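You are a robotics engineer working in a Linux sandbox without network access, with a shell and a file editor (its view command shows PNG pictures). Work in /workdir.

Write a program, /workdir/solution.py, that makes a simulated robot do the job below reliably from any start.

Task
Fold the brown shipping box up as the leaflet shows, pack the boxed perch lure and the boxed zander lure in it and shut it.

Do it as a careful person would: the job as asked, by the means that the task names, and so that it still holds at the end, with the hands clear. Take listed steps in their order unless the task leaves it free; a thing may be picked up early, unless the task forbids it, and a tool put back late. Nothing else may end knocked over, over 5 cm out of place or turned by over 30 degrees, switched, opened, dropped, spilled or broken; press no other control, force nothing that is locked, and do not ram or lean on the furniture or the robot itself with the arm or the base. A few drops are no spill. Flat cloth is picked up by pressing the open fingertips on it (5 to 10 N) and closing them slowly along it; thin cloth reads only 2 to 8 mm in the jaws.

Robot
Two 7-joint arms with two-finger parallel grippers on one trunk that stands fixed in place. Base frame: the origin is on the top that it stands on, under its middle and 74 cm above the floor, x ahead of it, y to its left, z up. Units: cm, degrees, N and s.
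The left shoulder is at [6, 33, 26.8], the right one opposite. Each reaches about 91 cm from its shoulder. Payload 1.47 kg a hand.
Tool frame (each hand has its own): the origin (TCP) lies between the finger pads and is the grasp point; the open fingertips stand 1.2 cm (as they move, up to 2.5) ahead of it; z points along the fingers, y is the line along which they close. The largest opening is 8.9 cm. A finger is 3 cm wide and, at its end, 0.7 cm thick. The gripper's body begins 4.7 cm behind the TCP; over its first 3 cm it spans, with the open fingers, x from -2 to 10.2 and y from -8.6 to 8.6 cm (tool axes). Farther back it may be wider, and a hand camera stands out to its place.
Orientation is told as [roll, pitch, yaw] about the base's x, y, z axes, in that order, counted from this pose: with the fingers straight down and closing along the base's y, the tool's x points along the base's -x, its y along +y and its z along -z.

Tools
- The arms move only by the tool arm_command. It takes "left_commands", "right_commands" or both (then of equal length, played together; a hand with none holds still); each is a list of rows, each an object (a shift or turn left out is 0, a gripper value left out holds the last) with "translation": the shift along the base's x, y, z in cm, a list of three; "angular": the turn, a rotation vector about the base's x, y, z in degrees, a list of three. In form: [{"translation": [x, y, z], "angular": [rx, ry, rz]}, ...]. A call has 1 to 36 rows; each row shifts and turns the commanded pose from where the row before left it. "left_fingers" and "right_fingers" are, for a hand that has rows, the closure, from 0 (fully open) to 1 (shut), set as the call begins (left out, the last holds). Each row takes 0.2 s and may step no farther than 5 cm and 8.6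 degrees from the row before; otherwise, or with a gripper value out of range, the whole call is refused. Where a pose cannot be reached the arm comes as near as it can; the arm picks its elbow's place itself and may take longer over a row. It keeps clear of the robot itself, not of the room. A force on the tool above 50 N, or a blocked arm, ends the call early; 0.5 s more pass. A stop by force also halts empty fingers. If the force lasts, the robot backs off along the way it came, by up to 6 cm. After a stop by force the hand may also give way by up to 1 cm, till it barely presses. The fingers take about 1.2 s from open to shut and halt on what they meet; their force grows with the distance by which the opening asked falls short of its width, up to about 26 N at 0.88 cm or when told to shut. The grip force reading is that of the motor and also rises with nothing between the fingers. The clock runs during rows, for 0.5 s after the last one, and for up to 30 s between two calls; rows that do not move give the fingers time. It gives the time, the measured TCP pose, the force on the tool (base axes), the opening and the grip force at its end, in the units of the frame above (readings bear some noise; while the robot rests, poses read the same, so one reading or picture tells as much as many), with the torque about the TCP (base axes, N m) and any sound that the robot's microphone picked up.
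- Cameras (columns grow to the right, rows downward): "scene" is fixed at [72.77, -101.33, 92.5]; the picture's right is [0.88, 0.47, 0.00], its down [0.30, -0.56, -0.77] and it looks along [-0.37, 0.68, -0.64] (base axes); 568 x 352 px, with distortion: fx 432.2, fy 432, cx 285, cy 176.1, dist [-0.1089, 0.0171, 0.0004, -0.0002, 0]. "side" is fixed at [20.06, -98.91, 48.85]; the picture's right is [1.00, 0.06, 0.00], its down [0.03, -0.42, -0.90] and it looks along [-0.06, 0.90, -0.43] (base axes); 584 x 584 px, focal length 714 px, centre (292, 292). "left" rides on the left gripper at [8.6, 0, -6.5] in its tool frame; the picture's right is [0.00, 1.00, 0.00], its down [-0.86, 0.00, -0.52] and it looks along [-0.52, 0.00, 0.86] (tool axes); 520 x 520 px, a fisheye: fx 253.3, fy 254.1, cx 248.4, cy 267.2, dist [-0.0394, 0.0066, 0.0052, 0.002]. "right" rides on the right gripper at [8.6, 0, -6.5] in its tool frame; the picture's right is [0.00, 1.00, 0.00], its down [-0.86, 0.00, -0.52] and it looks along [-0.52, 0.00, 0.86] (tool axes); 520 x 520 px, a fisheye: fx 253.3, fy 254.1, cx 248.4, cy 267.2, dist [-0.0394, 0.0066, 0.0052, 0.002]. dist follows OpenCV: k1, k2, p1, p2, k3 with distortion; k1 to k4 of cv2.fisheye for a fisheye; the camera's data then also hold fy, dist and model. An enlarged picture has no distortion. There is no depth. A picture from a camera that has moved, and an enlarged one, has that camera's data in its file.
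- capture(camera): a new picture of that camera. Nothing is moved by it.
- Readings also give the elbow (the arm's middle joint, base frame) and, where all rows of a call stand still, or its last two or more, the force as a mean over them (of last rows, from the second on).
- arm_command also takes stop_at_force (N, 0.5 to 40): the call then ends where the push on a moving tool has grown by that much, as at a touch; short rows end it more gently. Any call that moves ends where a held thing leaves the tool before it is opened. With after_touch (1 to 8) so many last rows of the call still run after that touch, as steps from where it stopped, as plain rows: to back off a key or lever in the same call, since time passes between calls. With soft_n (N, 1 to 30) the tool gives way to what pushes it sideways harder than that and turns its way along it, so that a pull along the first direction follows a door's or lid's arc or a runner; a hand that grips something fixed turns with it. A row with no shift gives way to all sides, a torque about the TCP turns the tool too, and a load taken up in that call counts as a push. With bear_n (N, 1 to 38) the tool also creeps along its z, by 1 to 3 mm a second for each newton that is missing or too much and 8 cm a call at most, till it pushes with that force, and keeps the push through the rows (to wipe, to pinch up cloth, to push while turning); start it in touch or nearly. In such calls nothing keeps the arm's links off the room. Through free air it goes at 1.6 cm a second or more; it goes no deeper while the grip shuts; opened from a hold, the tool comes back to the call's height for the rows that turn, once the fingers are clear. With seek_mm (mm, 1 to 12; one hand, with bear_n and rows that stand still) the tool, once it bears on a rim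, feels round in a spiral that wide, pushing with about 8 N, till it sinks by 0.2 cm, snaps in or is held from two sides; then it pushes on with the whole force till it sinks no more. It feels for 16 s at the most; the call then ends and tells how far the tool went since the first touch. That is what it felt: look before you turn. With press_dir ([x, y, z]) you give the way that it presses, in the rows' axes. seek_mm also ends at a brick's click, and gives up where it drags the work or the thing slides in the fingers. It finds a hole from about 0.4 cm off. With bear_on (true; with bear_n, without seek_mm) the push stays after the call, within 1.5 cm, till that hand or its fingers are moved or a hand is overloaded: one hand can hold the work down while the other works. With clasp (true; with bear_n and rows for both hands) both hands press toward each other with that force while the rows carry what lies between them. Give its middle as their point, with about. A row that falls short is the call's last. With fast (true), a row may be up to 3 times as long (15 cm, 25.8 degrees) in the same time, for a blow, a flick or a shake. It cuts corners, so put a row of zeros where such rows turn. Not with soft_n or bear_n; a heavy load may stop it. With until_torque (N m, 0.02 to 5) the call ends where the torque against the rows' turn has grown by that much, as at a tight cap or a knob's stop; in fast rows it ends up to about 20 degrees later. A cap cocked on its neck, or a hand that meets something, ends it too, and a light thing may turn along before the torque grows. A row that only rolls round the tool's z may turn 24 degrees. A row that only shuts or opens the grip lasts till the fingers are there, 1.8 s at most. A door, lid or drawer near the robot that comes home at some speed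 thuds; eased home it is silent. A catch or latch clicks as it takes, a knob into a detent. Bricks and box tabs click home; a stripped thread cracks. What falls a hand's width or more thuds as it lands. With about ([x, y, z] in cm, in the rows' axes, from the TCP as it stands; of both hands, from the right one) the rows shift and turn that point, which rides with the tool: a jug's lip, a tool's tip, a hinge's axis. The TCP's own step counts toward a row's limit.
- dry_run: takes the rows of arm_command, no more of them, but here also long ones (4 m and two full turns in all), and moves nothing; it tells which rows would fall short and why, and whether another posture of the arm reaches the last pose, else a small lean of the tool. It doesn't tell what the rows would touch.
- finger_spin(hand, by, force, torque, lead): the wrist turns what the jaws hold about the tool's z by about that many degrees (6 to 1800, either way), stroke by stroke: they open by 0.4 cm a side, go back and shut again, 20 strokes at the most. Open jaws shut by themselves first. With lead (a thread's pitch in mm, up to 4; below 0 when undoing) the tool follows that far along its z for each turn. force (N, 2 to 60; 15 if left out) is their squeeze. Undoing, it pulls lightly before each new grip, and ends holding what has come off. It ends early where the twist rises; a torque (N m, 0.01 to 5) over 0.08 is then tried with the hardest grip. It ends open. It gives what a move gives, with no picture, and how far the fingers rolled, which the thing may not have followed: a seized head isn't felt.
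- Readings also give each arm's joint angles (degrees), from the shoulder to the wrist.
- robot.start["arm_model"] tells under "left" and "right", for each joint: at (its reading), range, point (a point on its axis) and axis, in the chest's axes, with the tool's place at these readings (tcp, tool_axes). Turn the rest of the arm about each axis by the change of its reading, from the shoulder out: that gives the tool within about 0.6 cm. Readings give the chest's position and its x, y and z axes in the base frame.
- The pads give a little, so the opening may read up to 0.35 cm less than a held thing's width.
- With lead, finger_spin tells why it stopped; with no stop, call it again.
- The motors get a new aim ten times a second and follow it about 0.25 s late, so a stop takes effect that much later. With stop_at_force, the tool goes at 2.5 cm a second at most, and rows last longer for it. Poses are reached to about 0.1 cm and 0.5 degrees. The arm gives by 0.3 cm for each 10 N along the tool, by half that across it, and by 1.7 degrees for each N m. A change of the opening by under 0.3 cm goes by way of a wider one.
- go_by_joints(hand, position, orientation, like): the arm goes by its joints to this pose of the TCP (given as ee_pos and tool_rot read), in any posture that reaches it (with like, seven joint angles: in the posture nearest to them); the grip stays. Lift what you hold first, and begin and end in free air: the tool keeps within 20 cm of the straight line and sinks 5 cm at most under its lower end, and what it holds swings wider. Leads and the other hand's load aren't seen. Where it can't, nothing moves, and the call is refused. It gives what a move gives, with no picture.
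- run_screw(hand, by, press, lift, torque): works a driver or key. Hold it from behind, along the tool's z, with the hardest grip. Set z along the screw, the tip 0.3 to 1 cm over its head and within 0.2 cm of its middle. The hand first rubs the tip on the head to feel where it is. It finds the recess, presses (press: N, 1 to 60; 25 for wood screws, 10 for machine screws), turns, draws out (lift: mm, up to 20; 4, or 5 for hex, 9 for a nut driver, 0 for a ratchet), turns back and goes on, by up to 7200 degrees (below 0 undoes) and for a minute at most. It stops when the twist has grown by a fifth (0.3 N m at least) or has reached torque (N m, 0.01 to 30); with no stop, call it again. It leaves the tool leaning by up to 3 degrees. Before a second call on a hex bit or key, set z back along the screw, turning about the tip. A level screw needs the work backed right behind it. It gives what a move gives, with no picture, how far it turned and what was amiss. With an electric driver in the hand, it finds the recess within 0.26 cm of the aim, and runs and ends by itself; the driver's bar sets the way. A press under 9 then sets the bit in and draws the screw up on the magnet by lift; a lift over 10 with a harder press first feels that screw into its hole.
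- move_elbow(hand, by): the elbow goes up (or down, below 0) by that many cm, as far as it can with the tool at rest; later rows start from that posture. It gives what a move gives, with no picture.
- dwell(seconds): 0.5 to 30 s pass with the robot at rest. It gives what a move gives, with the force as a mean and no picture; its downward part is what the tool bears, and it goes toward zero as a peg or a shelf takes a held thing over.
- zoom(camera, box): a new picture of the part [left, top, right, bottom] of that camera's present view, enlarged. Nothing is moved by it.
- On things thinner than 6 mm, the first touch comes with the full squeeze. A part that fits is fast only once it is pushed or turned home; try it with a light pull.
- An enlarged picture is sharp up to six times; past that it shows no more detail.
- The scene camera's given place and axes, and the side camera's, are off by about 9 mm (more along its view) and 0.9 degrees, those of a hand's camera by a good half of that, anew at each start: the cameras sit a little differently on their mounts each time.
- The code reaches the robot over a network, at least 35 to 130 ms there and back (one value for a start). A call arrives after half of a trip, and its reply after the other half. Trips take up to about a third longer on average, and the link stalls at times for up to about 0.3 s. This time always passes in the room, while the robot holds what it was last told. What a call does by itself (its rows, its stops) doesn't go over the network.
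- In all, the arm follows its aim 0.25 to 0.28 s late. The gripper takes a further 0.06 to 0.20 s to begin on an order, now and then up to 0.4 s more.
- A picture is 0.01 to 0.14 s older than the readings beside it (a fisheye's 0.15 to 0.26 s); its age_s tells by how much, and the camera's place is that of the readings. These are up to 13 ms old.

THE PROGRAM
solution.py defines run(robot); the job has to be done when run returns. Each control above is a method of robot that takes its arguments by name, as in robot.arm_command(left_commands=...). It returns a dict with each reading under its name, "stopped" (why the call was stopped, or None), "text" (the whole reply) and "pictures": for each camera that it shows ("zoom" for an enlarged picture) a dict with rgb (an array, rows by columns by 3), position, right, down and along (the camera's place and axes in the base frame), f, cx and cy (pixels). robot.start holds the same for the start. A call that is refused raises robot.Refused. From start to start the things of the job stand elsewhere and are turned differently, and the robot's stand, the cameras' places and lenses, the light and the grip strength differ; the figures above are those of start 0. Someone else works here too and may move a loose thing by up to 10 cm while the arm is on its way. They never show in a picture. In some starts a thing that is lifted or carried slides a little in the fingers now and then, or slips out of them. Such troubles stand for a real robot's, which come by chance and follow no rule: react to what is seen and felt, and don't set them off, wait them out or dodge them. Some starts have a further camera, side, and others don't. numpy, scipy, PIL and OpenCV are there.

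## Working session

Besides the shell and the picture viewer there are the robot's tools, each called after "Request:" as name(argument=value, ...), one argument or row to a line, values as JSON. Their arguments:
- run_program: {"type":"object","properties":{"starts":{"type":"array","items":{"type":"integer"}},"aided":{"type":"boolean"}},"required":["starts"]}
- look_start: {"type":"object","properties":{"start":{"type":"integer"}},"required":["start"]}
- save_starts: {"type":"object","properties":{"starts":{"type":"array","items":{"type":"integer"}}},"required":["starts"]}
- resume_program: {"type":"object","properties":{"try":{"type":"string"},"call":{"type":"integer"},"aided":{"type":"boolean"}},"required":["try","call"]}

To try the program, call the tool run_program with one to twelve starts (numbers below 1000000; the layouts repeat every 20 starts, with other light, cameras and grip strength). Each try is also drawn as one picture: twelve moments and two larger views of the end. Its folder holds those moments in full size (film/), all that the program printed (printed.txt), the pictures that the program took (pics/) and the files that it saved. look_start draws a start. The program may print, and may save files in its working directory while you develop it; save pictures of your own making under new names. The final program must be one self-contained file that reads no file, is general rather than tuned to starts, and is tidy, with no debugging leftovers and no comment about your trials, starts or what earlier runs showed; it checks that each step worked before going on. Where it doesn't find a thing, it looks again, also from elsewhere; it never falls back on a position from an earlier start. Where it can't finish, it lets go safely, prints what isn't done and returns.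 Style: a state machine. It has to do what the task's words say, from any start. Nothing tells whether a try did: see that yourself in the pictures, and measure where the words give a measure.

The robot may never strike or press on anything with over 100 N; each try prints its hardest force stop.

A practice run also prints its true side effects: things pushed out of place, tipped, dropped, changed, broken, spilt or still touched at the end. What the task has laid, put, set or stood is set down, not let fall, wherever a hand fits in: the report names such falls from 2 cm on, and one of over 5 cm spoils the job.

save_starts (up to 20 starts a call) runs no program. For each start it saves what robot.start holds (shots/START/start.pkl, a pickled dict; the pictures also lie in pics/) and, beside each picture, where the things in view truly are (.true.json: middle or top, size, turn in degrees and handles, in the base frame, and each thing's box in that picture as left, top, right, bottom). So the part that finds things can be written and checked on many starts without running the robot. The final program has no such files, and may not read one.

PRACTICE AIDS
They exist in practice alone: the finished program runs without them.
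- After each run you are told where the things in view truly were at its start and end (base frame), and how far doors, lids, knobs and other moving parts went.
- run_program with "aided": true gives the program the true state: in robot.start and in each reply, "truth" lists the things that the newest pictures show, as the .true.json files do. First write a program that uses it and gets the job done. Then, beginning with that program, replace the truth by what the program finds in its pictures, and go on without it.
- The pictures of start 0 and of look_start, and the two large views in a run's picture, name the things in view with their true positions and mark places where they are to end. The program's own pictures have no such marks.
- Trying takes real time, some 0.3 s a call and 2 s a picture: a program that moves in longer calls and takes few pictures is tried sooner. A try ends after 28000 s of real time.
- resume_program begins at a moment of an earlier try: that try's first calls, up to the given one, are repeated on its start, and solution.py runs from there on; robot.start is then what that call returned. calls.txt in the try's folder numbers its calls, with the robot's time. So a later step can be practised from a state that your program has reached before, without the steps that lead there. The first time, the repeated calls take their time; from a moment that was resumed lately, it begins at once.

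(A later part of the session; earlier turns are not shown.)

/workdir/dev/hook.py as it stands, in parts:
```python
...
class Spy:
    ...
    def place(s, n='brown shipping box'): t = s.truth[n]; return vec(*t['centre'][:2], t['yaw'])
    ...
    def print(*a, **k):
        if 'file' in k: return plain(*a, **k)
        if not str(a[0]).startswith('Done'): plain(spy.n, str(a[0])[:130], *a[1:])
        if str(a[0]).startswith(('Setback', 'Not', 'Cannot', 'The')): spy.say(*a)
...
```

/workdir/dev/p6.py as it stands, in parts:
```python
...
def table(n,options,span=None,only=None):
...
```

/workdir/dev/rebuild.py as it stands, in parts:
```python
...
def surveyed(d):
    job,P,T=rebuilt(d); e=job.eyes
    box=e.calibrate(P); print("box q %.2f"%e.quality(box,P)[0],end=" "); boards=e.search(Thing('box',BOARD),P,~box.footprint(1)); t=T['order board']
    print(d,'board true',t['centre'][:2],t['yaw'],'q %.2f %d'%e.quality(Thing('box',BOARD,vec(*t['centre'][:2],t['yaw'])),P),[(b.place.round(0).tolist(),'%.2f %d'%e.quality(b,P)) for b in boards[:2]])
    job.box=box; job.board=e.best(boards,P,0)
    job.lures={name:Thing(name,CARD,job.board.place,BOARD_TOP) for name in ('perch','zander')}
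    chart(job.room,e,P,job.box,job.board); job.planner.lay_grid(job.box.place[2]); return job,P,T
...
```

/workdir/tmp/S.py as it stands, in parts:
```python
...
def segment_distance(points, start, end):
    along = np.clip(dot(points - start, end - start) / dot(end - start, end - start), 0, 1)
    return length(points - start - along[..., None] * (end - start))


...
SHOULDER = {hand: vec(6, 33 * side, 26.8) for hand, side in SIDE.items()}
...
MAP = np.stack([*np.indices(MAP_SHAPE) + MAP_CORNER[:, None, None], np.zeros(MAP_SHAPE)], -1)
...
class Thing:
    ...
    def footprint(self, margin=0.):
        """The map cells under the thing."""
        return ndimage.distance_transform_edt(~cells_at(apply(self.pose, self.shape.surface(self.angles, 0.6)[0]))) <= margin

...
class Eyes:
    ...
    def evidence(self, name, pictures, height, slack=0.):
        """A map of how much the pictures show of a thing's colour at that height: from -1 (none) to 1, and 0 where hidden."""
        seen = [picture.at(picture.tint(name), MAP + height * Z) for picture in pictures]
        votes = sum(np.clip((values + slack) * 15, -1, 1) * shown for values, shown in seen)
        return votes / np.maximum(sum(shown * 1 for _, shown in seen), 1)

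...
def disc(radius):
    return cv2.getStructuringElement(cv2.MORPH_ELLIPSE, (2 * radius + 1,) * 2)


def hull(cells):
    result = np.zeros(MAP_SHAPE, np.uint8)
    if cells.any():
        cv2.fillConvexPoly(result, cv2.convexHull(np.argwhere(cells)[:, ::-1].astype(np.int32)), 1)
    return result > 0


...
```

```bash
cd /workdir; cat dev/src/d_*.py; cat dev/t_.py dev/rebuild.py dev/dry.py dev/lg.sh; ls runs | tail -30
```

```text
# ---------------------------------------------------------------- the box and the lures

class Shape:
    """Flat convex panels, each given as (parent, outline) and hinged on its outline's first edge."""

    def __init__(self, panels, height, thickness):
        self.names = list(panels)
        self.parents = [self.names.index(parent or name) for name, (parent, _) in panels.items()]
        self.outlines = [vec(*[(x, y, height) for x, y in outline]) for _, outline in panels.values()]
        self.height, self.thickness = height, thickness
        self.inward = [self.inward_normals(outline) for outline in self.outlines]
        self.rims = [self.spaced(outline, 1.5)[0] for outline in self.outlines]
        marks = [self.edge_marks(i) for i in range(len(panels))]
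        self.marks, self.tangents, self.hinged = (np.concatenate(part) for part in zip(*marks))
        self.owner = np.repeat(np.arange(len(panels)), [len(part[0]) for part in marks])

    @staticmethod
    def inward_normals(outline):
        normals = unit(np.cross(Z, np.roll(outline, -1, 0) - outline))
        return normals * np.sign(dot(normals, outline.mean(0) - outline))[:, None]

    @staticmethod
    def spaced(outline, gap, phase=0.):
        """Points along an outline, with the direction and the number of their edge."""
        edges = np.roll(outline, -1, 0) - outline
        counts = np.maximum(np.round(length(edges) / gap), 1).astype(int)
        edge = np.repeat(np.arange(len(outline)), counts)
        shares = np.concatenate([(np.arange(n) + phase) / n for n in counts])
        return outline[edge] + shares[:, None] * edges[edge], unit(edges)[edge], edge

    def edge_marks(self, i):
        points, tangents, edge = self.spaced(self.outlines[i], 0.8, 0.5)
        keep = np.ones(len(points), bool)
        for child, parent in enumerate(self.parents):
            if parent == i != child:
                keep &= segment_distance(points, *self.outlines[child][:2]) > 0.2
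        return points[keep], tangents[keep], (edge[keep] == 0) & (i > 0)

    def frames(self, angles):
        """Each panel's pose, for points given as on the flat blank."""
        frames = [np.eye(4)]
        for i, name in enumerate(self.names[1:], 1):
            fold = turn(np.cross(self.inward[i][0], Z), angles[name], self.outlines[i][0]) if angles.get(name) else np.eye(4)
            frames.append(frames[self.parents[i]] @ fold)
        return np.array(frames)

    def covers(self, i, points, margin=0.):
        return (dot(points[..., None, :] - self.outlines[i], self.inward[i]) > -margin).all(-1)

    def surface(self, angles, gap=2.5):
        """Points spread over all panels, and the panel of each."""
        points, owners = [], []
        for i, frame in enumerate(self.frames(angles)):
            low, high = self.outlines[i].min(0), self.outlines[i].max(0)
            grid = block(*[np.linspace(low[k] + 0.3, high[k] - 0.3, round((high - low)[k] / gap) + 1) for k in (0, 1)], low[2:])
            points.append(apply(frame, grid[self.covers(i, grid)]))
            owners += [i] * len(points[-1])
        return np.concatenate(points), np.array(owners)


def band(half_width, near, far):
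    return [(-half_width, near), (half_width, near), (half_width, far), (-half_width, far)]


def mirrored(outline, across, along=1):
    return [(x * across, y * along) for x, y in outline]


ACROSS = {'right': 1, 'left': -1}
ALONG = {'front': -1, 'back': 1}
BLANK = Shape({
    'floor': (None, band(9.4, -6.65, 6.65)),
    **{f'{side} side': ('floor', mirrored([(9.4, -6.3), (9.4, 6.3), (15.5, 6.3), (15.5, -6.3)], u))
       for side, u in ACROSS.items()},
    **{f'{side} {end} ear': (f'{side} side', mirrored([(9.7, 6.3), (15.4, 6.3), (15.4, 10.8), (14.55, 12.25), (9.7, 12.25)], u, v))
       for side, u in ACROSS.items() for end, v in ALONG.items()},
    'front wall': ('floor', band(9.5, -6.65, -12.75)),
    'wall top': ('front wall', band(9.1, -12.75, -13.45)),
    'inner wall': ('wall top', [(-9.1, -13.45), (9.1, -13.45), (8.85, -19.45), (-8.85, -19.45)]),
    'back wall': ('floor', band(9.5, 6.65, 12.75)),
    'lid': ('back wall', band(8.97, 12.75, 25.05)),
    'flap': ('lid', [(-8.3, 25.05), (8.3, 25.05), (7.3, 30.3), (-7.3, 30.3)]),
    **{f'{side} wing': ('lid', mirrored([(8.97, 24.3), (8.97, 13.35), (10.2, 13.6), (11.5, 14.6), (12.8, 16.2), (13.7, 17.8),
                                         (14.25, 19.5), (14.25, 22.2)], u)) for side, u in ACROSS.items()},
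}, height=0.15, thickness=0.3)

# A lure lies in a clear case on a coloured card; the card is what the cameras see.
CASE = vec(14.5, 4.8, 2)
CARD = Shape({'card': (None, band(7.2, -2.35, 2.35))}, height=0.3, thickness=0)
BOARD = Shape({'board': (None, band(9.5, -13.5, 13.5))}, height=0.5, thickness=1)
BOARD_TOP = 0.9


@dataclass
class Thing:
    """Where a thing lies (x, y, yaw), on what height, how far its panels are folded, and what may hide it."""
    name: str
    shape: Shape
    place: np.ndarray = None
    level: float = 0.
    angles: dict = field(default_factory=dict)
    behind: 'Thing' = None

    @property
    def pose(self):
        return shift(self.level * Z) @ placed(self.place)

    def frames(self):
        return self.pose @ self.shape.frames(self.angles)

    def footprint(self, margin=0.):
        """The map cells under the thing."""
        return ndimage.distance_transform_edt(~cells_at(apply(self.pose, self.shape.surface(self.angles, 0.6)[0]))) <= margin

    def changed(self, place=None, **angles):
        return replace(self, place=self.place if place is None else place, angles={**self.angles, **angles})
from rebuild import *
ims=[]
for d in '058_start25 056_start33 056_start36 053_start5 056_start20 056_start21 056_start22 056_start23 056_start27 056_start29 056_start30 056_start34 056_start38 054_start15 054_start17'.split():
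    job,P,T=surveyed(d); acc=np.zeros((*MAP_SHAPE,3)); w=np.zeros(MAP_SHAPE)+1e-6
    for p in P:
        dist=length(MAP-position(p.pose)); 
        for k in range(3):
            v,s=p.at(p.logs[...,k]-job.eyes.table_colour[p.hand][k],MAP); acc[...,2-k]+=v*s/dist**4
        w+=s/dist**4*1.0
    im=np.clip(np.exp(acc/np.maximum(w-1e-6,1e-12)[...,None])*150,0,255).astype('u1'); im=cv2.resize(im[::-1,::-1],None,fx=3,fy=3,interpolation=cv2.INTER_CUBIC)
    for m,c in ((job.room.off_table<0,(0,255,0)),(job.room.walls<0,(255,0,255))):
        cs,_=cv2.findContours(cv2.resize(m[::-1,::-1].astype('u1'),None,fx=3,fy=3,interpolation=cv2.INTER_NEAREST),cv2.RETR_LIST,cv2.CHAIN_APPROX_SIMPLE); cv2.drawContours(im,cs,-1,c,1)
    cv2.putText(im,d[-2:],(5,20),0,.7,(255,255,255),2); ims.append(im)
sheet(ims,cols=4)
"""a Job as after the survey of a logged run"""
from looks import *
def rebuilt(d,quiet=True):
    Ls=[pickle.load(open(f'/workdir/runs/{d}/look{n:03d}.pkl','rb')) for n in (1,2)]
    n=int(d.split('start')[1])%20; job=Job(Rb(pickle.load(open(f'/workdir/shots/{n}/start.pkl','rb')))); P=[]
    for L in Ls:
        job.hands.reading=L['reading']; P+=[Picture({**s,'rgb':cv2.imdecode(s['rgb'],1)},h,job.hands,job.eyes) for h,s in L['shots']]
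    return job,P,Ls[1]['truth']
def surveyed(d):
    job,P,T=rebuilt(d); e=job.eyes
    box=e.calibrate(P); print("box q %.2f"%e.quality(box,P)[0],end=" "); boards=e.search(Thing('box',BOARD),P,~box.footprint(1)); t=T['order board']
    print(d,'board true',t['centre'][:2],t['yaw'],'q %.2f %d'%e.quality(Thing('box',BOARD,vec(*t['centre'][:2],t['yaw'])),P),[(b.place.round(0).tolist(),'%.2f %d'%e.quality(b,P)) for b in boards[:2]])
    job.box=box; job.board=e.best(boards,P,0)
    job.lures={name:Thing(name,CARD,job.board.place,BOARD_TOP) for name in ('perch','zander')}
    chart(job.room,e,P,job.box,job.board); job.planner.lay_grid(job.box.place[2]); return job,P,T
if __name__=='__main__':
    ims=[]
    for d in sys.argv[1:]:
        job,P,T=surveyed(d); room=job.room; ev=job.eyes.evidence('box',P,0)
        print('   parking',[len(job.planner.parking(h)) for h in SIDE],room.span)
        im=np.stack([(ev+1)*60+30]*3,-1); im[room.off_table<0,1]+=70; im[room.low<0,0]+=100; im[room.tall<0,2]+=120; im[room.walls<0]*=(1.5,.4,1.5)
        im=cv2.resize(np.clip(im,0,255).astype('u1')[::-1,::-1],None,fx=2,fy=2,interpolation=cv2.INTER_NEAREST); cv2.putText(im,d[-2:],(5,20),0,.7,(255,255,255),2); ims.append(im)
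    sheet(ims,cols=4)
"""kinematic dry run of the whole job with oracle eyes"""
import os; os.environ['OMP_NUM_THREADS']=os.environ['OPENBLAS_NUM_THREADS']='1'
from offline import *
np.set_printoptions(precision=1,suppress=True,linewidth=160)
class Kin:
    class Refused(Exception): pass
    def __init__(s,n):
        s.start=pickle.load(open(f'/workdir/shots/{n}/start.pkl','rb')); s.q={h:vec(*s.start[h+'_joint angles']) for h in SIDE}
        s.cmd={h:tool_pose(h,s.q[h]) for h in SIDE}; s.o={h:8.9 for h in SIDE}; s.f={h:0 for h in SIDE}; s.t=0; s.job=None; s.worst={}; s.start=s.reply(); s.calls=0
    def reply(s,text=''):
        r={'stopped':None,'text':text,'clock':s.t}
        for h in SIDE:
            r[h+'_ee_pos']=position(s.cmd[h]); r[h+'_tool_rot']=Rotation.from_matrix((s.cmd[h]@FINGERS_DOWN)[:3,:3]).as_euler('xyz',degrees=True)
            r[h+'_joint angles']=s.q[h]; r[h+'_opening']=s.o[h]; r[h+'_force']=[0,0,s.f[h]]
        return r
    def watch(s,together):
        b={h:arm_balls(h,s.q[h]) for h in SIDE}
        v={'mutual':mutual_room(b['left'],b['right'],together)}
        for k,f in(('own',lambda h:own_room(b[h])),('room',lambda h:s.job.room.clearance(b[h],True)),('joint',lambda h:joint_room(s.q[h]))): v[k]=min(f(h) for h in SIDE)
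        for k in v:
            if s.t>15 and v[k]<s.worst.get(k,(9,))[0]: s.worst[k]=(round(float(v[k]),1),s.job.step.name if s.job.step else '-',together)
    def arm_command(s,**k):
        rows={h:k[h+'_commands'] for h in SIDE if h+'_commands' in k}; s.calls+=1
        for h in rows:
            s.f[h]=k.get('bear_n',0)
            if h+'_fingers' in k:
                w=8.9*(1-k[h+'_fingers']); s.o[h]=w if w>0 else {6.8:4.7,6.5:.9,2.6:.3,3.6:.3}.get(round(s.o[h],1),0)
        n=len(next(iter(rows.values()))); assert 0<n<=36
        for i in range(n):
            for h in rows:
                t,a=vec(*rows[h][i]['translation']),vec(*rows[h][i].get('angular',[0,0,0])); assert length(t)<=5 and length(a)<=8.6
                if length(t)+length(a)==0: continue
                s.cmd[h]=moved(s.cmd[h],t,a); q=follow(h,s.q[h][None],[s.cmd[h]])[0,0]
                if q[0]==180 or joint_room(q+(0,0,0,15*(q[3]<90),0,0,0))<-1.5: print('   SHORT',h,s.q[h],q,t,a,i,n); s.cmd[h]=tool_pose(h,s.q[h]); return s.reply('out of reach')
                s.q[h]=q
            s.t+=max(.2,length(t)/2.5 if 'stop_at_force' in k else 0)
            if i%3==0: s.watch(True)
        s.t+=.7; return s.reply()
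    def go_by_joints(s,hand,position,orientation,like):
        pose=shift(vec(*position)); pose[:3,:3]=Rotation.from_euler('xyz',orientation,degrees=True).as_matrix(); s.cmd[hand]=pose@FINGERS_DOWN; s.calls+=1
        q=follow(hand,vec(*like)[None],[s.cmd[hand]])[0,0]; s.t+=1+abs(q-s.q[hand]).max()/60
        for s.q[hand] in np.linspace(s.q[hand],q,12): s.watch(False)
        s.f[hand]=0; return s.reply()
    def dry_run(s,**k): return {'text':''}
    def dwell(s,seconds): s.t+=seconds; s.calls+=1; return s.reply()
ONLY=eval(os.environ.get('ONLY','None'))
def dry(n):
    R=Kin(n); job=R.job=Job(R); M=pickle.load(open(f'/workdir/tmp/room{n}.pkl','rb')); T=survey.truth(n); e=job.eyes; pics=[0]
    def look(*c): R.t+=.5; pics[0]+=len(c) or 2; return []
    def search(thing,P,allowed=True):
        if thing.shape is BOARD: t=T['order board']; return [thing.changed(vec(*t['centre'][:2],t['yaw']))]
        return [thing.changed(M['box'])]
    def find(thing,P):
        if thing.shape is CARD and thing.place is job.board.place: t=T[f'boxed {thing.name} lure']; return thing.changed(vec(*t['centre'][:2],t['yaw']))
        return thing
    def chart(room,eyes,P,box,board):
        for k in ('off_table','tall','low','walls','leaning'): setattr(room,k,M[k])
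    e.look=look; e.search=search; e.calibrate=lambda P:Thing('box',BLANK,M['box'],angles={k:v for stage in stages()[:ONLY[0] if ONLY else 0] for st in stage for k,v in st.leaves.items()}) if not ONLY else Thing('box',BLANK,vec(26,-4,0)*(1,np.sign(T['order board']['centre'][1]),1),angles={k:v for stage in stages()[:ONLY[0]] for st in stage for k,v in st.leaves.items()}); e.fit=lambda t,*a,**k:t; e.measure=lambda t,*a:(t,99); e.find=find; job.hands.heard='click'; e.quality=lambda *a:(1,100); S.chart=chart
    play=job.prepare; t0=time.process_time(); log=[]
    def logged(plan,thing):
        if plan: 
            f=getattr(plan.recipe,'func',plan.recipe).__name__
            log.append((f"{f.split('_')[0].upper()}" if f in('slide_box','drag_blank') else ''.join(w[0] for w in job.step.name.split()[2:]) if f!='pick_case' else 'pick'+str(plan.recipe.keywords['grip']).replace(' ','').replace('(0,0)',''))+':'+plan.hands[0][0]+'!'*int(sum(j[5]<0 for j in plan.joints)))
        return play(plan,thing)
    job.prepare=logged; rel=job.relocate
    def relocate(*a):
        r=rel(*a); log[-1]+=str(tuple(np.round(wrap(job.box.place)).astype(int).tolist())).replace(' ',''); return r
    job.relocate=relocate
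    S.print=lambda *a:None if str(a[0]).startswith('Done') else log.append('<<'+str(a[0])+'>>')
    if ONLY: job.stages=job.stages[ONLY[0]:ONLY[1]]
    aside=job.set_aside
    def set_aside(*a,**k):
        r=aside(*a,**k); log.append('ASIDE'+str(job.lures[job.step.lure].place.round(0).astype(int).tolist())); return r
    job.set_aside=set_aside
    job.run()
    print(n,f'cpu {time.process_time()-t0:.0f}s robot {R.t:.0f}s calls {R.calls} pics {pics[0]}',' '.join(log),'\n    ',{k:v for k,v in R.worst.items() if v[0]<-.3},flush=True)
    return job
if __name__=='__main__':
    for n in map(int,sys.argv[1:]): dry(n)
#!/bin/bash
# lg.sh run from to
awk -v a=$2 -v b=$3 '$1+0>=a && $1+0<=b' /workdir/runs/$1/log.txt | grep -v " dwe" | sed 's/  */ /g; s/\[ /[/g; s/ \]/]/g' | cut -c1-${4:-210}
052_start15
053_start0
053_start10
053_start15
053_start5
054_start0
054_start15
054_start17
054_start9
055_start17
056_start20
056_start21
056_start22
056_start23
056_start25
056_start27
056_start29
056_start30
056_start33
056_start34
056_start36
056_start38
057_start21
057_start22
057_start25
057_start30
058_start21
058_start22
058_start25
058_start30
```

```bash
cd /workdir; cat dev/src/e_*.py
```

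```text
# ---------------------------------------------------------------- seeing

# A thing's colour next to the table's, as tests that must all hold: weights of log red, green and blue, and a least sum.
# The first test alone brings out its edges. The box is brown, the perch lure's card green and the zander lure's yellow.
TINTS = {'table': vec((-1, 0, 1, -0.16)), 'box': vec((1, 0, -1, 0.22)),
         'perch': vec((-1.5, 1.8, -0.3, 0), (0, 6, -6, -0.3)),
         'zander': vec((0, 1.5, -1.5, 0.38), (8, -8, 0, 0.32), (-8, 8, 0, -2.2))}

# How well an outline must agree with the pictures to be taken at all, and to be taken without a further search.
LIKELY, SURE = 0.3, 0.65


def robot_blobs(hands, viewer):
    """Balls (centre, radius) that cover what the robot may hide from a hand's camera."""
    links = [(start, end, radius + 0.8) for start, end, radius in STAND]
    for hand in SIDE:
        joints = position(arm_frames(hand, hands.joints(hand)))
        links += [(joints[a], joints[b], radius) for a, b, radius in ((0, 2, 8), (2, 4, 8.5), (4, 6, 6))
                  if hand != viewer or a == 0]
        half, tip = hands.opening(hand) / 2, tip_ahead(hands.opening(hand))
        parts = [((0, 0, -15), (0, 0, -7), 5.5), ((-4, 0, -10), (9, 0, -8.5), 3)] if hand != viewer else []
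        for side in (1, -1):
            parts += [((x, side * (half + 0.5), tip - 0.6), (x, side * (half + 0.8), tip - 4), 1.15) for x in (-1, 0, 1)]
            parts += [((0, side * (half + 1), tip - 4.6), (0, side * (half + 3.8), tip - 6.4), 2),
                      ((0, side * (half + 3.8), tip - 6.4), (0, 0, -5), 2)]
        links += [(*apply(hands.pose(hand), vec(start, end)), radius) for start, end, radius in parts]
    return [(centre, radius) for start, end, radius in links
            for centre in np.linspace(np.maximum(start, (-99, -99, 0)), end, 2 + int(2 * length(end - start) / radius))]


class Picture:
    """A hand camera's picture in log colours, with a mask of what the robot does not hide."""

    def __init__(self, shot, hand, hands, eyes):
        self.shot, self.hand, self.eyes = shot, hand, eyes
        self.mount = shift(vec(*shot['position']))
        self.mount[:3, :3] = np.column_stack([shot['right'], shot['down'], shot['along']])
        self.logs = np.log(cv2.GaussianBlur(np.asarray(shot['rgb'], np.float32), (0, 0), 0.7) + 4)
        self.bright, self.tints = self.logs.mean(2), {}
        clear = (self.bright > math.log(13)).astype(np.uint8)
        clear[int(shot['cy'] + 0.6 * shot['f']):] = 0
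        centres, radii = map(np.array, zip(*robot_blobs(hands, hand)))
        pixels, ahead = self.project(centres)
        distances = length(centres - position(self.mount))
        for pixel, distance, radius in zip(pixels[ahead], distances[ahead], radii[ahead]):
            size = shot['f'] * math.asin(min(radius / distance, 0.6))
            cv2.circle(clear, np.round(pixel).astype(int).tolist(), round(size), 0, -1)
        self.clear = cv2.erode(clear, np.ones((7, 7)), borderValue=0)

    @property
    def pose(self):
        error = self.eyes.errors[self.hand]
        return self.mount @ moved(np.eye(4), error[:3], error[3:])

    def project(self, points, pose=None):
        pose = self.pose if pose is None else pose
        local = (points - position(pose)) @ pose[:3, :3]
        sideways = length(local[..., :2]) + 1e-9
        angle = np.arctan2(sideways, local[..., 2])
        spread = angle * np.polyval([*self.shot['dist'][::-1], 1], np.minimum(angle, 1.4) ** 2) / sideways
        scale, centre = vec(self.shot['f'], self.shot['fy']), vec(self.shot['cx'], self.shot['cy'])
        return centre + scale * local[..., :2] * spread[..., None], angle < 1.45

    @staticmethod
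    def sample(image, pixels):
        rows_and_columns = [pixels[..., 1].ravel(), pixels[..., 0].ravel()]
        return ndimage.map_coordinates(image, rows_and_columns, np.float32, order=1).reshape(pixels.shape[:-1])

    def at(self, image, points):
        """The image's values where these points show, and whether they show."""
        pixels, ahead = self.project(points)
        return self.sample(image, pixels), ahead & (self.sample(self.clear, pixels) > 0.5)

    def tint(self, name, tests=None):
        """Above 0 where the colour is the thing's."""
        if (name, tests) not in self.tints:
            colours = self.logs - self.eyes.table_colour[self.hand]
            self.tints[name, tests] = np.min([colours @ test[:3] - test[3] for test in TINTS[name][:tests]], 0)
        return self.tints[name, tests]

    def silhouette(self, thing):
        mask = np.zeros(self.clear.shape, np.uint8)
        for frame, rim in zip(thing.frames(), thing.shape.rims):
            pixels, ahead = self.project(apply(frame, rim))
            if ahead.sum() > 2:
                cv2.fillPoly(mask, [np.round(pixels[ahead] * 16).astype(np.int32)], 1, shift=4)
        return mask


def in_sight(thing, points, eye):
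    """Whether none of the thing's panels lies between the eye and each point."""
    free = np.ones(len(points), bool)
    for i, frame in enumerate(np.linalg.inv(thing.frames())):
        start, rays = apply(frame, points), apply(frame, eye[None]) - apply(frame, points)
        share = (thing.shape.height - start[:, 2]) / (rays[:, 2] + 1e-9)
        between = (share * length(rays) > 0.4) & (share < 1)
        free[between] &= ~thing.shape.covers(i, (start + share[:, None] * rays)[between], 0.1)
    return free


class Edges:
    """A thing's edges as one picture should show them, and how strongly it shows edges beside each."""
    OFFSETS = np.linspace(-1, 1, 41)

    def __init__(self, thing, picture, reach):
        shape, eye = thing.shape, position(picture.pose)
        frames = thing.frames()
        points = dot(frames[shape.owner, :3, :3], shape.marks[:, None]) + position(frames[shape.owner])
        tangents = dot(frames[shape.owner, :3, :3], shape.tangents[:, None])
        creased = np.array([abs(thing.angles.get(name, 0)) > 15 for name in shape.names])[shape.owner] | ~shape.hinged
        shown = picture.at(picture.clear, points)[1] & in_sight(thing, points, eye) & in_sight(thing.behind or thing, points, eye)
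        self.marks = np.flatnonzero(creased & shown)
        points, tangents, owner = points[self.marks], tangents[self.marks], shape.owner[self.marks]
        across = unit(np.cross(tangents, points - eye))
        self.pixels = picture.project(points)[0]
        along = picture.project(points + 0.25 * tangents)[0] - self.pixels
        self.normals = unit(along[:, ::-1] * (1, -1))
        self.scale = np.abs(dot(picture.project(points + 0.1 * across)[0] - self.pixels, self.normals)) * 10
        self.share = np.minimum(length(along) * 4 / self.scale, 1)

        # Against the table an edge shows as a step in colour; against card or the brown floor, as a change of brightness.
        covered = picture.silhouette(thing)
        probe = self.normals * (2 + 0.3 * self.scale[:, None])
        self.outward = np.round(picture.sample(covered, self.pixels - probe) - picture.sample(covered, self.pixels + probe))
        neighbour = np.where(shape.hinged[self.marks], np.array(shape.parents)[owner], owner)
        bulge = np.maximum(*[np.abs(dot(frames[i, :3, 2], across)) for i in (owner, neighbour)])
        self.rim = self.outward * bulge * shape.thickness / 2 * self.scale
        self.steps = self.OFFSETS * np.maximum(reach * self.scale, 2.5)[:, None]
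        line = self.pixels[:, None] + (self.rim[:, None] + self.steps)[..., None] * self.normals[:, None]
        strip = line + np.multiply.outer([-1, 0, 1], along)[:, :, None]
        tints, brights = ([picture.sample(image, strip + side * self.normals[:, None]).mean(0) for side in (-half, half)]
                          for image, half in ((picture.tint(thing.name, 1), 1.5), (picture.bright, 1)))
        colour, shade = self.outward[:, None] * (tints[0] - tints[1]) / 0.1, np.abs(brights[0] - brights[1]) / 0.05
        within, beyond = (picture.sample(picture.tint(thing.name), line[np.arange(len(line)), 20 + side * self.outward.astype(int)])
                          for side in (-20, 20))
        self.coloured = (self.outward != 0) & ((beyond < 0) | (thing.shape is not BLANK))
        self.own = (within > -0.25) | (thing.shape is not CARD)
        self.strength = np.where(self.coloured[:, None], colour, shade * (np.minimum(*tints) > -0.05)) * picture.sample(picture.clear, line)

    def matches(self):
        """Each edge's distance in pixels from the best edge in the picture, and how far that is to be trusted."""
        best = np.argmax(np.sqrt(np.maximum(self.strength, 0)) * (1 - 0.4 * self.OFFSETS ** 2), 1)
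        peak = self.strength[np.arange(len(best)), best]
        near = np.abs(self.steps - self.steps[np.arange(len(best)), best, None]) < 3
        weights = np.maximum(self.strength - 0.6 * peak[:, None], 0) * near + 1e-9
        trust = np.clip(peak - 0.7, 0, 1) * self.share * np.where(self.coloured, 1, 0.25)
        return (weights * self.steps).sum(1) / weights.sum(1), trust * (best > 0) * (best < len(self.OFFSETS) - 1)

    def agreement(self):
        """For each edge, from -1 if the picture shows none near to 1 if it shows a clear one."""
        return np.clip((self.strength * (1 - 0.5 * self.OFFSETS ** 2)).max(1) * self.own - 1, -1, 1) * self.share


def best_places(grid, yaws, points, kinds, maps, count=5):
    """The few places on a grid where a pattern of points gathers most, each point from the map of its kind in `maps(yaw)`."""
    rows, columns, _ = grid.shape
    scores = np.zeros((len(yaws), rows, columns), np.float32)
    for score, yaw in zip(scores, yaws):
        padded = np.pad(maps(yaw), ((0, 0), (40, 40), (40, 40)))
        cells = np.round(apply(turn(Z, yaw), points)[:, :2] / length(grid[1, 0] - grid[0, 0])).astype(int) + 40
        for kind, (i, j) in zip(kinds, cells):
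            score += padded[kind, i:i + rows, j:j + columns]
    peaks = np.argwhere((scores == ndimage.maximum_filter(scores, 7, mode='wrap')) & (scores > max(0.4 * scores.max(), 0)))
    return [vec(*grid[i, j, :2], yaws[k]) for k, i, j in sorted(peaks, key=lambda peak: -scores[tuple(peak)])[:count]]


class Eyes:
    """Takes pictures, fits the things to them and learns on the way how the cameras sit on their mounts."""

    def __init__(self, hands):
        self.hands = hands
        self.errors, self.certainty, self.table_colour = dict.fromkeys(SIDE, np.zeros(6)), None, {}

    def look(self, *cameras):
        self.hands.wait(0.5)
        return [Picture(self.hands.call('capture', camera=hand)['pictures'][hand], hand, self.hands, self) for hand in cameras or SIDE]

    def learn_table_colour(self, pictures):
        """The table is the least red of what lies round the robot's feet."""
        for hand in SIDE:
            colours = []
            for picture in (picture for picture in pictures if picture.hand == hand):
                pixels, ahead = picture.project(block(range(-4, 27), range(-36, 37), [0]))
                pixels = pixels[ahead & (picture.sample(picture.clear, pixels) > 0.5)].astype(int)
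                colours.append(picture.logs[pixels[:, 1], pixels[:, 0]])
            colours = np.concatenate(colours)
            warmth = colours[:, 0] - colours[:, 2]
            self.table_colour[hand] = np.median(colours[np.abs(warmth - np.percentile(warmth, 15)) < 0.05], 0)

    def evidence(self, name, pictures, height, slack=0.):
        """A map of how much the pictures show of a thing's colour at that height: from -1 (none) to 1, and 0 where hidden."""
        seen = [picture.at(picture.tint(name), MAP + height * Z) for picture in pictures]
        votes = sum(np.clip((values + slack) * 15, -1, 1) * shown for values, shown in seen)
        return votes / np.maximum(sum(shown * 1 for _, shown in seen), 1)

    def fit(self, thing, pictures, free=(), reaches=(1.2, 0.7, 0.4, 0.4), learn=False):
        """The thing, moved and with its `free` panels turned so that its edges lie on those in the pictures."""
        count = 4 + len(free)
        size = count + 12 + 6 * len(pictures)
        firmness = 0.5 if thing.level > 3 else 1e6
        prior = np.diag(np.r_[[0.01] * 3, firmness, [0.02] * len(free), [0] * 12, np.tile([100] * 3 + [50] * 3, len(pictures))])
        prior[count:count + 12, count:count + 12] = self.certainty + (0 if learn else 1e6) * np.eye(12)
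        total = np.zeros(size)

        def altered(change):
            angles = {name: thing.angles.get(name, 0) + change[4 + k] for k, name in enumerate(free)}
            return replace(thing.changed(thing.place + change[:3], **angles), level=thing.level + change[3])

        def marks(change):
            frames = altered(change).frames()[thing.shape.owner]
            return dot(frames[:, :3, :3], thing.shape.marks[:, None]) + position(frames)

        for reach in reaches:
            points = marks(np.zeros(count))
            nudged = [marks(0.05 * step) for step in np.eye(count)]
            slopes, misses, trusts = [], [], []
            for n, picture in enumerate(pictures):
                edges = Edges(thing, picture, reach)
                seen = [picture.project(each[edges.marks])[0] for each in nudged]
                seen += [picture.project(points[edges.marks], picture.pose @ moved(np.eye(4), step[:3], step[3:]))[0] for step in 0.05 * np.eye(6)]
                effect = dot(np.array(seen) - edges.pixels, edges.normals).T / 0.05
                slope = np.zeros((len(effect), size))
                slope[:, :count] = effect[:, :count]
                for first in (count + 6 * list(SIDE).index(picture.hand), count + 12 + 6 * n):
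                    slope[:, first:first + 6] = effect[:, count:]
                slopes.append(slope)
                miss, trust = edges.matches()
                misses.append(miss)
                trusts.append(trust)
            slope, miss, trust = map(np.concatenate, (slopes, misses, trusts))
            change = np.zeros(size)
            for tolerance in np.geomspace(6 * reach, 0.8, 6):
                weights = trust / (1 + ((miss - slope @ change) / tolerance) ** 2) ** 2
                normal = slope.T * weights @ slope + prior
                change = np.linalg.solve(normal, slope.T * weights @ miss - prior @ total)
            thing = altered(change)
            total[:count + 12] += change[:count + 12]
            for k, hand in enumerate(SIDE):
                self.errors[hand] = self.errors[hand] + change[count + 6 * k:count + 6 * k + 6]
        if learn:
            self.certainty = np.linalg.inv(np.linalg.inv(normal)[count:count + 12, count:count + 12])
        return thing

    def quality(self, thing, pictures):
        """How well the thing's outline agrees with the pictures, from -1 to 1, and on how many points that rests."""
        edges = [Edges(thing, picture, 0.35) for picture in pictures]
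        agreement = np.concatenate([each.agreement()[each.outward != 0] for each in edges])
        return agreement.sum() / (sum(each.share[each.outward != 0].sum() for each in edges) + 5), len(agreement)

    def measure(self, thing, pictures, states):
        """The thing as it is believed to be or in one of these states, whichever explains the pictures best.

        Also gives its lead over the states that differ much from it.
        """
        options = [thing, *(thing.changed(**state) for state in states)]
        scores = np.array([self.likeness(option, pictures) for option in options])
        angles = np.array([[option.angles.get(panel, 0) for panel in states[0]] for option in options])
        best = np.argmax(scores - np.minimum(np.abs(angles - angles[0]).max(1) / 8, 2))
        lead = scores[best] - scores[np.abs(angles - angles[best]).max(1) > 20].max()
        return self.fit(options[best], pictures, [panel for panel in states[0] if panel != 'wall top'], (0.7, 0.4, 0.3)), lead

    @staticmethod
    def likeness(thing, pictures):
        """How well the pictures show the thing's edges, less how much they show of other colours within its outline."""
        score = 0
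        for picture in pictures:
            foreign = np.clip(-picture.tint(thing.name) * 15, 0, 1) * picture.clear
            pixels_per_cm = picture.shot['f'] / length(position(picture.pose) - position(thing.pose))
            score += Edges(thing, picture, 0.4).agreement().sum() - (foreign * picture.silhouette(thing)).sum() / pixels_per_cm ** 2
        return score

    def find(self, thing, pictures):
        """The thing near its last place or else anywhere; None if the pictures do not show it."""
        raised = [panel for panel, angle in thing.angles.items() if abs(angle) > 10 and panel != 'wall top']
        found = self.fit(thing, pictures, raised)
        if self.quality(found, pictures)[0] < SURE:
            found = self.best([found, *(self.search_card if thing.shape is CARD else self.search)(thing, pictures)], pictures)
        elif thing.shape is BLANK:
            found = self.fit(found, pictures, raised, (0.4, 0.3), learn=True)
        return found and replace(found, angles=dict(thing.angles))

    def best(self, things, pictures, least=LIKELY):
        qualities = [self.quality(thing, pictures) for thing in things]
        scores = [(quality * count, n) for n, (quality, count) in enumerate(qualities) if quality > least]
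        return things[max(scores)[1]] if scores else None

    def calibrate(self, pictures):
        """Finds the flat blank and, by its outline, how the cameras sit; None if it is not to be seen."""
        self.errors, self.certainty = dict.fromkeys(SIDE, np.zeros(6)), np.eye(12) / 0.4 ** 2
        self.learn_table_colour(pictures)
        blank = self.best(self.search(Thing('box', BLANK), pictures), pictures, -0.3)
        return blank and self.best([self.fit(blank, pictures, reaches=(1.2, 0.7, 0.4, 0.4, 0.3), learn=True)], pictures)

    def search(self, thing, pictures, allowed=True):
        """The blank or the board at the few places on the `allowed` map cells where the pictures show most of its colour."""
        width = int(np.ptp(np.concatenate(thing.shape.outlines)[:, 0])) + 4
        points = thing.shape.surface(thing.angles, 3 if thing.shape is BLANK else 1.2)[0]
        if thing.shape is BOARD:
            points = points[~BOARD.covers(0, points, -2)]
        heights, levels = np.unique(np.round(points[:, 2] / 1.5) * 1.5, return_inverse=True)
        evidence = np.array([self.evidence(thing.name, pictures, height) for height in heights])
        evidence = (evidence - ndimage.grey_opening(evidence, (1, width, width))) * allowed
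        places = best_places(MAP, range(0, 360 if thing.shape is BLANK else 180, 6), points, levels, lambda yaw: evidence)
        return [self.fit(thing.changed(place), pictures, reaches=(2, 1.2, 0.7, 0.4)) for place in places]

    def search_card(self, card, pictures):
        """A card at the few places near its last one where its colour rises most over the surroundings, all along its edges."""
        steps, rise = np.arange(-27, 27, 0.25), 0
        grid = position(card.pose) + block(steps, steps, [CARD.height]).reshape(len(steps), -1, 3)
        for picture in pictures:
            values, shown = picture.at(picture.tint(card.name, 1), grid)
            near = ndimage.maximum_filter(picture.at(picture.tint(card.name), grid)[0], 4) > -0.05
            rise += np.stack(np.gradient(values), -1) * (ndimage.binary_erosion(shown) & near)[..., None]
        points, _, edges = CARD.spaced(CARD.outlines[0], 0.8, 0.5)
        places = best_places(grid, range(0, 180, 3), points, edges, lambda yaw: [
            ndimage.maximum_filter(np.clip(rise @ way[:2] * 20, -1, 1), 2) for way in apply(turn(Z, yaw), CARD.inward[0])], 12)
        cards = [self.fit(card.changed(place), pictures, reaches=(0.5, 0.4, 0.4)) for place in places]
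        return [card for card in cards if self.quality(card, pictures)[0] > 0.48]
```

```bash
cd /workdir/dev; cat > t_.py <<'E'
from rebuild import *
import io,contextlib
ims=[]
for d in '058_start25 056_start25 056_start33 056_start36 053_start5 056_start20 056_start21 056_start22 056_start23 056_start27 056_start29 056_start30 058_start30 056_start34 056_start38 054_start15 054_start17'.split():
    with contextlib.redirect_stdout(io.StringIO()): job,P,T=surveyed(d)
    things, walled = job.box.footprint(3) | job.board.footprint(3), np.sign(job.board.place[1])
    outward = -walled * MAP[..., 1]
    bare = ndimage.binary_opening(job.eyes.evidence('table', P, 0, np.clip(outward / 400, 0, 0.15)) > 0.3, disc(1)) & (outward > -46)
    feet = segment_distance(MAP, SHOULDER['left'] * (1, 1, 0), SHOULDER['right'] * (1, 1, 0)) < 6
    labels = ndimage.label(bare | feet | things)[0]
    reg=(labels == labels[feet][0]) & (bare | feet); table=hull(reg)
    e1=np.median(np.where(table, outward, 0).max(1)[table.any(1)])
    rows=np.where(reg, outward, 0).max(1)
    x=MAP[:,0,0]
    print(d,int(d.split('start')[1])%20,walled,'hull',e1,'bare',np.median(rows[reg.any(1)]),'x',x[table.any(1)][[0,-1]], rows[(x>-22)&(x<70)][::4].astype(int))
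print([k for k in T if 'box' not in k])
E
python3 t_.py; ./lg.sh 058_start25 0 2000 | grep -n -E "PLAY|Setback|REFUSED|Not done|Cannot" | cut -c1-260
```

```text
058_start25 5 -1.0 hull 44.5 bare 40.0 x [-10.  79.] [ 0  0  0 30 36 31 38 38 39 40 40 40 40 40 40 40 40 39 39 39 40 40 40]
056_start25 5 -1.0 hull 44.5 bare 40.0 x [-10.  79.] [ 0  0  0 30 36 31 38 38 39 40 40 40 40 40 40 40 40 39 39 39 40 40 40]
056_start33 13 -1.0 hull 44.0 bare 40.0 x [-10.  79.] [ 0  0  0 30 36 31 38 38 39 40 40 40 40 40 40 40 40 39 39 39 39 40 40]
056_start36 16 -1.0 hull 44.0 bare 39.0 x [-10.  79.] [ 0  0  0 29 35 31 38 38 39 40 40 40 40 40 40 40 39 39 39 39 39 39 40]
053_start5 5 -1.0 hull 44.0 bare 40.0 x [-10.  79.] [ 0  0  0 30 37 32 38 38 39 40 40 40 40 40 40 40 40 38 38 39 40 40 40]
056_start20 0 1.0 hull 71.0 bare 69.5 x [-45.  40.] [53 48 70 71 70 70 70 70 70 70 70 70 69 68 65 59  0  0  0  0  0  0  0]
056_start21 1 1.0 hull 69.0 bare 69.0 x [-45.  50.] [52 47 69 69 69 69 69 69 69 69 69 69 69 69 69 69 67 63  0  0  0  0  0]
056_start22 2 1.0 hull 59.0 bare 55.0 x [-45.  45.] [49 48 45 46 60 59 60 60 60 60 60 60 60 59 59 56 52  0  0  0  0  0  0]
056_start23 3 1.0 hull 70.0 bare 69.0 x [-45.  40.] [53 48 69 70 69 70 70 69 69 69 69 69 69 68 65 59  0  0  0  0  0  0  0]
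056_start27 7 1.0 hull 66.0 bare 65.0 x [-45.  45.] [54 49 45 44 65 65 65 65 65 65 65 65 65 65 64 61 57  0  0  0  0  0  0]
056_start29 9 1.0 hull 82.0 bare 70.0 x [-45.  50.] [52 47 45 69 70 90 89 70 70 70 70 70 70 70 69 69 67 63  0  0  0  0  0]
056_start30 10 1.0 hull 46.0 bare 40.0 x [-45.  30.] [40 48 40 40 38 31 38 38 39 39 39 37 33  0  0  0  0  0  0  0  0  0  0]
058_start30 10 1.0 hull 46.0 bare 40.0 x [-45.  30.] [40 48 40 40 38 31 38 38 39 39 39 37 33  0  0  0  0  0  0  0  0  0  0]
056_start34 14 1.0 hull 47.0 bare 44.0 x [-45.  35.] [45 45 46 44 38 31 38 38 45 45 45 44 42 39 28  0  0  0  0  0  0  0  0]
056_start38 18 1.0 hull 43.0 bare 39.0 x [-45.  30.] [40 44 39 39 37 30 38 38 36 39 39 37 33  0  0  0  0  0  0  0  0  0  0]
054_start15 15 1.0 hull 50.0 bare 49.0 x [-45.  50.] [49 47 46 44 38 31 38 50 50 50 50 50 50 50 49 48 46 42  0  0  0  0  0]
054_start17 17 1.0 hull 54.0 bare 49.0 x [-45.  45.] [48 48 48 44 37 30 55 55 55 55 55 55 55 54 54 51 47  0  0  0  0  0  0]
['inside', 'left front ear', 'order board', 'left side', 'inner wall', 'wall top', 'front wall', 'left back ear', 'right front ear', 'right side', 'back wall', 'left wing', 'lid', 'right back ear']
9: 10 16 PLAY crease raise the right side [0] left .! at [9.2 -15.2 356.4] score 2.2 cpu 6
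40: 43 91 PLAY slide_box right !. at [9.2 -15.2 356.1] score 3.6 cpu 11
58: 63 133 PLAY crease raise the left side [2] right .. at [20.8 5.8 446.4] score 5.2 cpu 12
87: 94 198 PLAY slide_box right .. at [21. 5.9 445.9] score 6.6 cpu 26
101:110 236 PLAY fold_ear fold the left front ear in [3] left .. at [26.9 15.1 516.6] score 5.4 cpu 27
123:134 287 PLAY fold_ear fold the left back ear in [3] right !. at [26.8 15.1 516.9] score 2.4 cpu 33
146:159 341 PLAY slide_box right .. at [26.9 15.2 516.8] score 5.5 cpu 41
147:160 341 go_by_joints REFUSED it found no way there; nothing moved position=[35.0, 22.0, 38.4] orientation=[0.0, 0.0, -153.4] like=[-1.7, -32.7, 15.1, 119.6, 8.1, 92.1, 38.0]
148:160 341 Setback: the left hand cannot go there.
153:166 353 PLAY slide_box left !. at [26.9 15.2 516.7] score 2.9 cpu 45
155:167 359 Setback: stopped (left hand): the arm was blocked (forearm on something outside); the commanded pose is now the measured one.
158:171 361 PLAY slide_box left !. at [26.9 15.2 516.7] score 3.4 cpu 48
160:172 366 Setback: stopped (left hand): the arm was blocked (forearm on something outside); the commanded pose is now the measured one.
163:176 368 PLAY slide_box left !. at [26.9 15.3 516.7] score 3.4 cpu 52
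165:177 373 Setback: stopped (left hand): the arm was blocked (forearm on something outside); the commanded pose is now the measured one.
168:181 375 PLAY slide_box left !. at [26.9 15.3 516.7] score 3.4 cpu 56
170:182 380 Setback: stopped (left hand): the force on the tool passed its limit at 50 N (the readings are from after the stop); the commanded pose is now the measured one.
173:186 382 PLAY slide_box left !. at [26.9 15.2 516.7] score 3.5 cpu 59
175:187 388 Setback: stopped (left hand): the arm was blocked (forearm on something outside); the commanded pose is now the measured one.
178:191 390 PLAY slide_box left !. at [26.9 15.3 516.7] score 3.5 cpu 63
198:213 432 PLAY fold_ear fold the right front ear in [2] right !. at [23.8 -3.2 356.5] score 2.9 cpu 64
224:241 491 PLAY fold_ear fold the right back ear in [3] left !! at [23.7 -3.2 356.5] score 1.4 cpu 67
247:266 543 PLAY slide_box right .. at [23.6 -3.4 357.2] score 6.1 cpu 76
264:285 581 PLAY slide_box right .. at [30.1 8.9 706.3] score 5.9 cpu 79
276:299 599 PLAY fold_front fold the front wall [1] right .. at [33. 9.1 706.2] score 5.3 cpu 80
306:330 683 Setback: the jaws did not close on what they should.
312:336 690 Not done yet: fold the front wall.
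313:336 690 Cannot go on: dev limit.
314:336 690 Not done: fold the front wall; crease the right wing; crease the left wing; crease the flap; raise the back wall; pack the perch lure; pack the zander lure; shut the lid.
```

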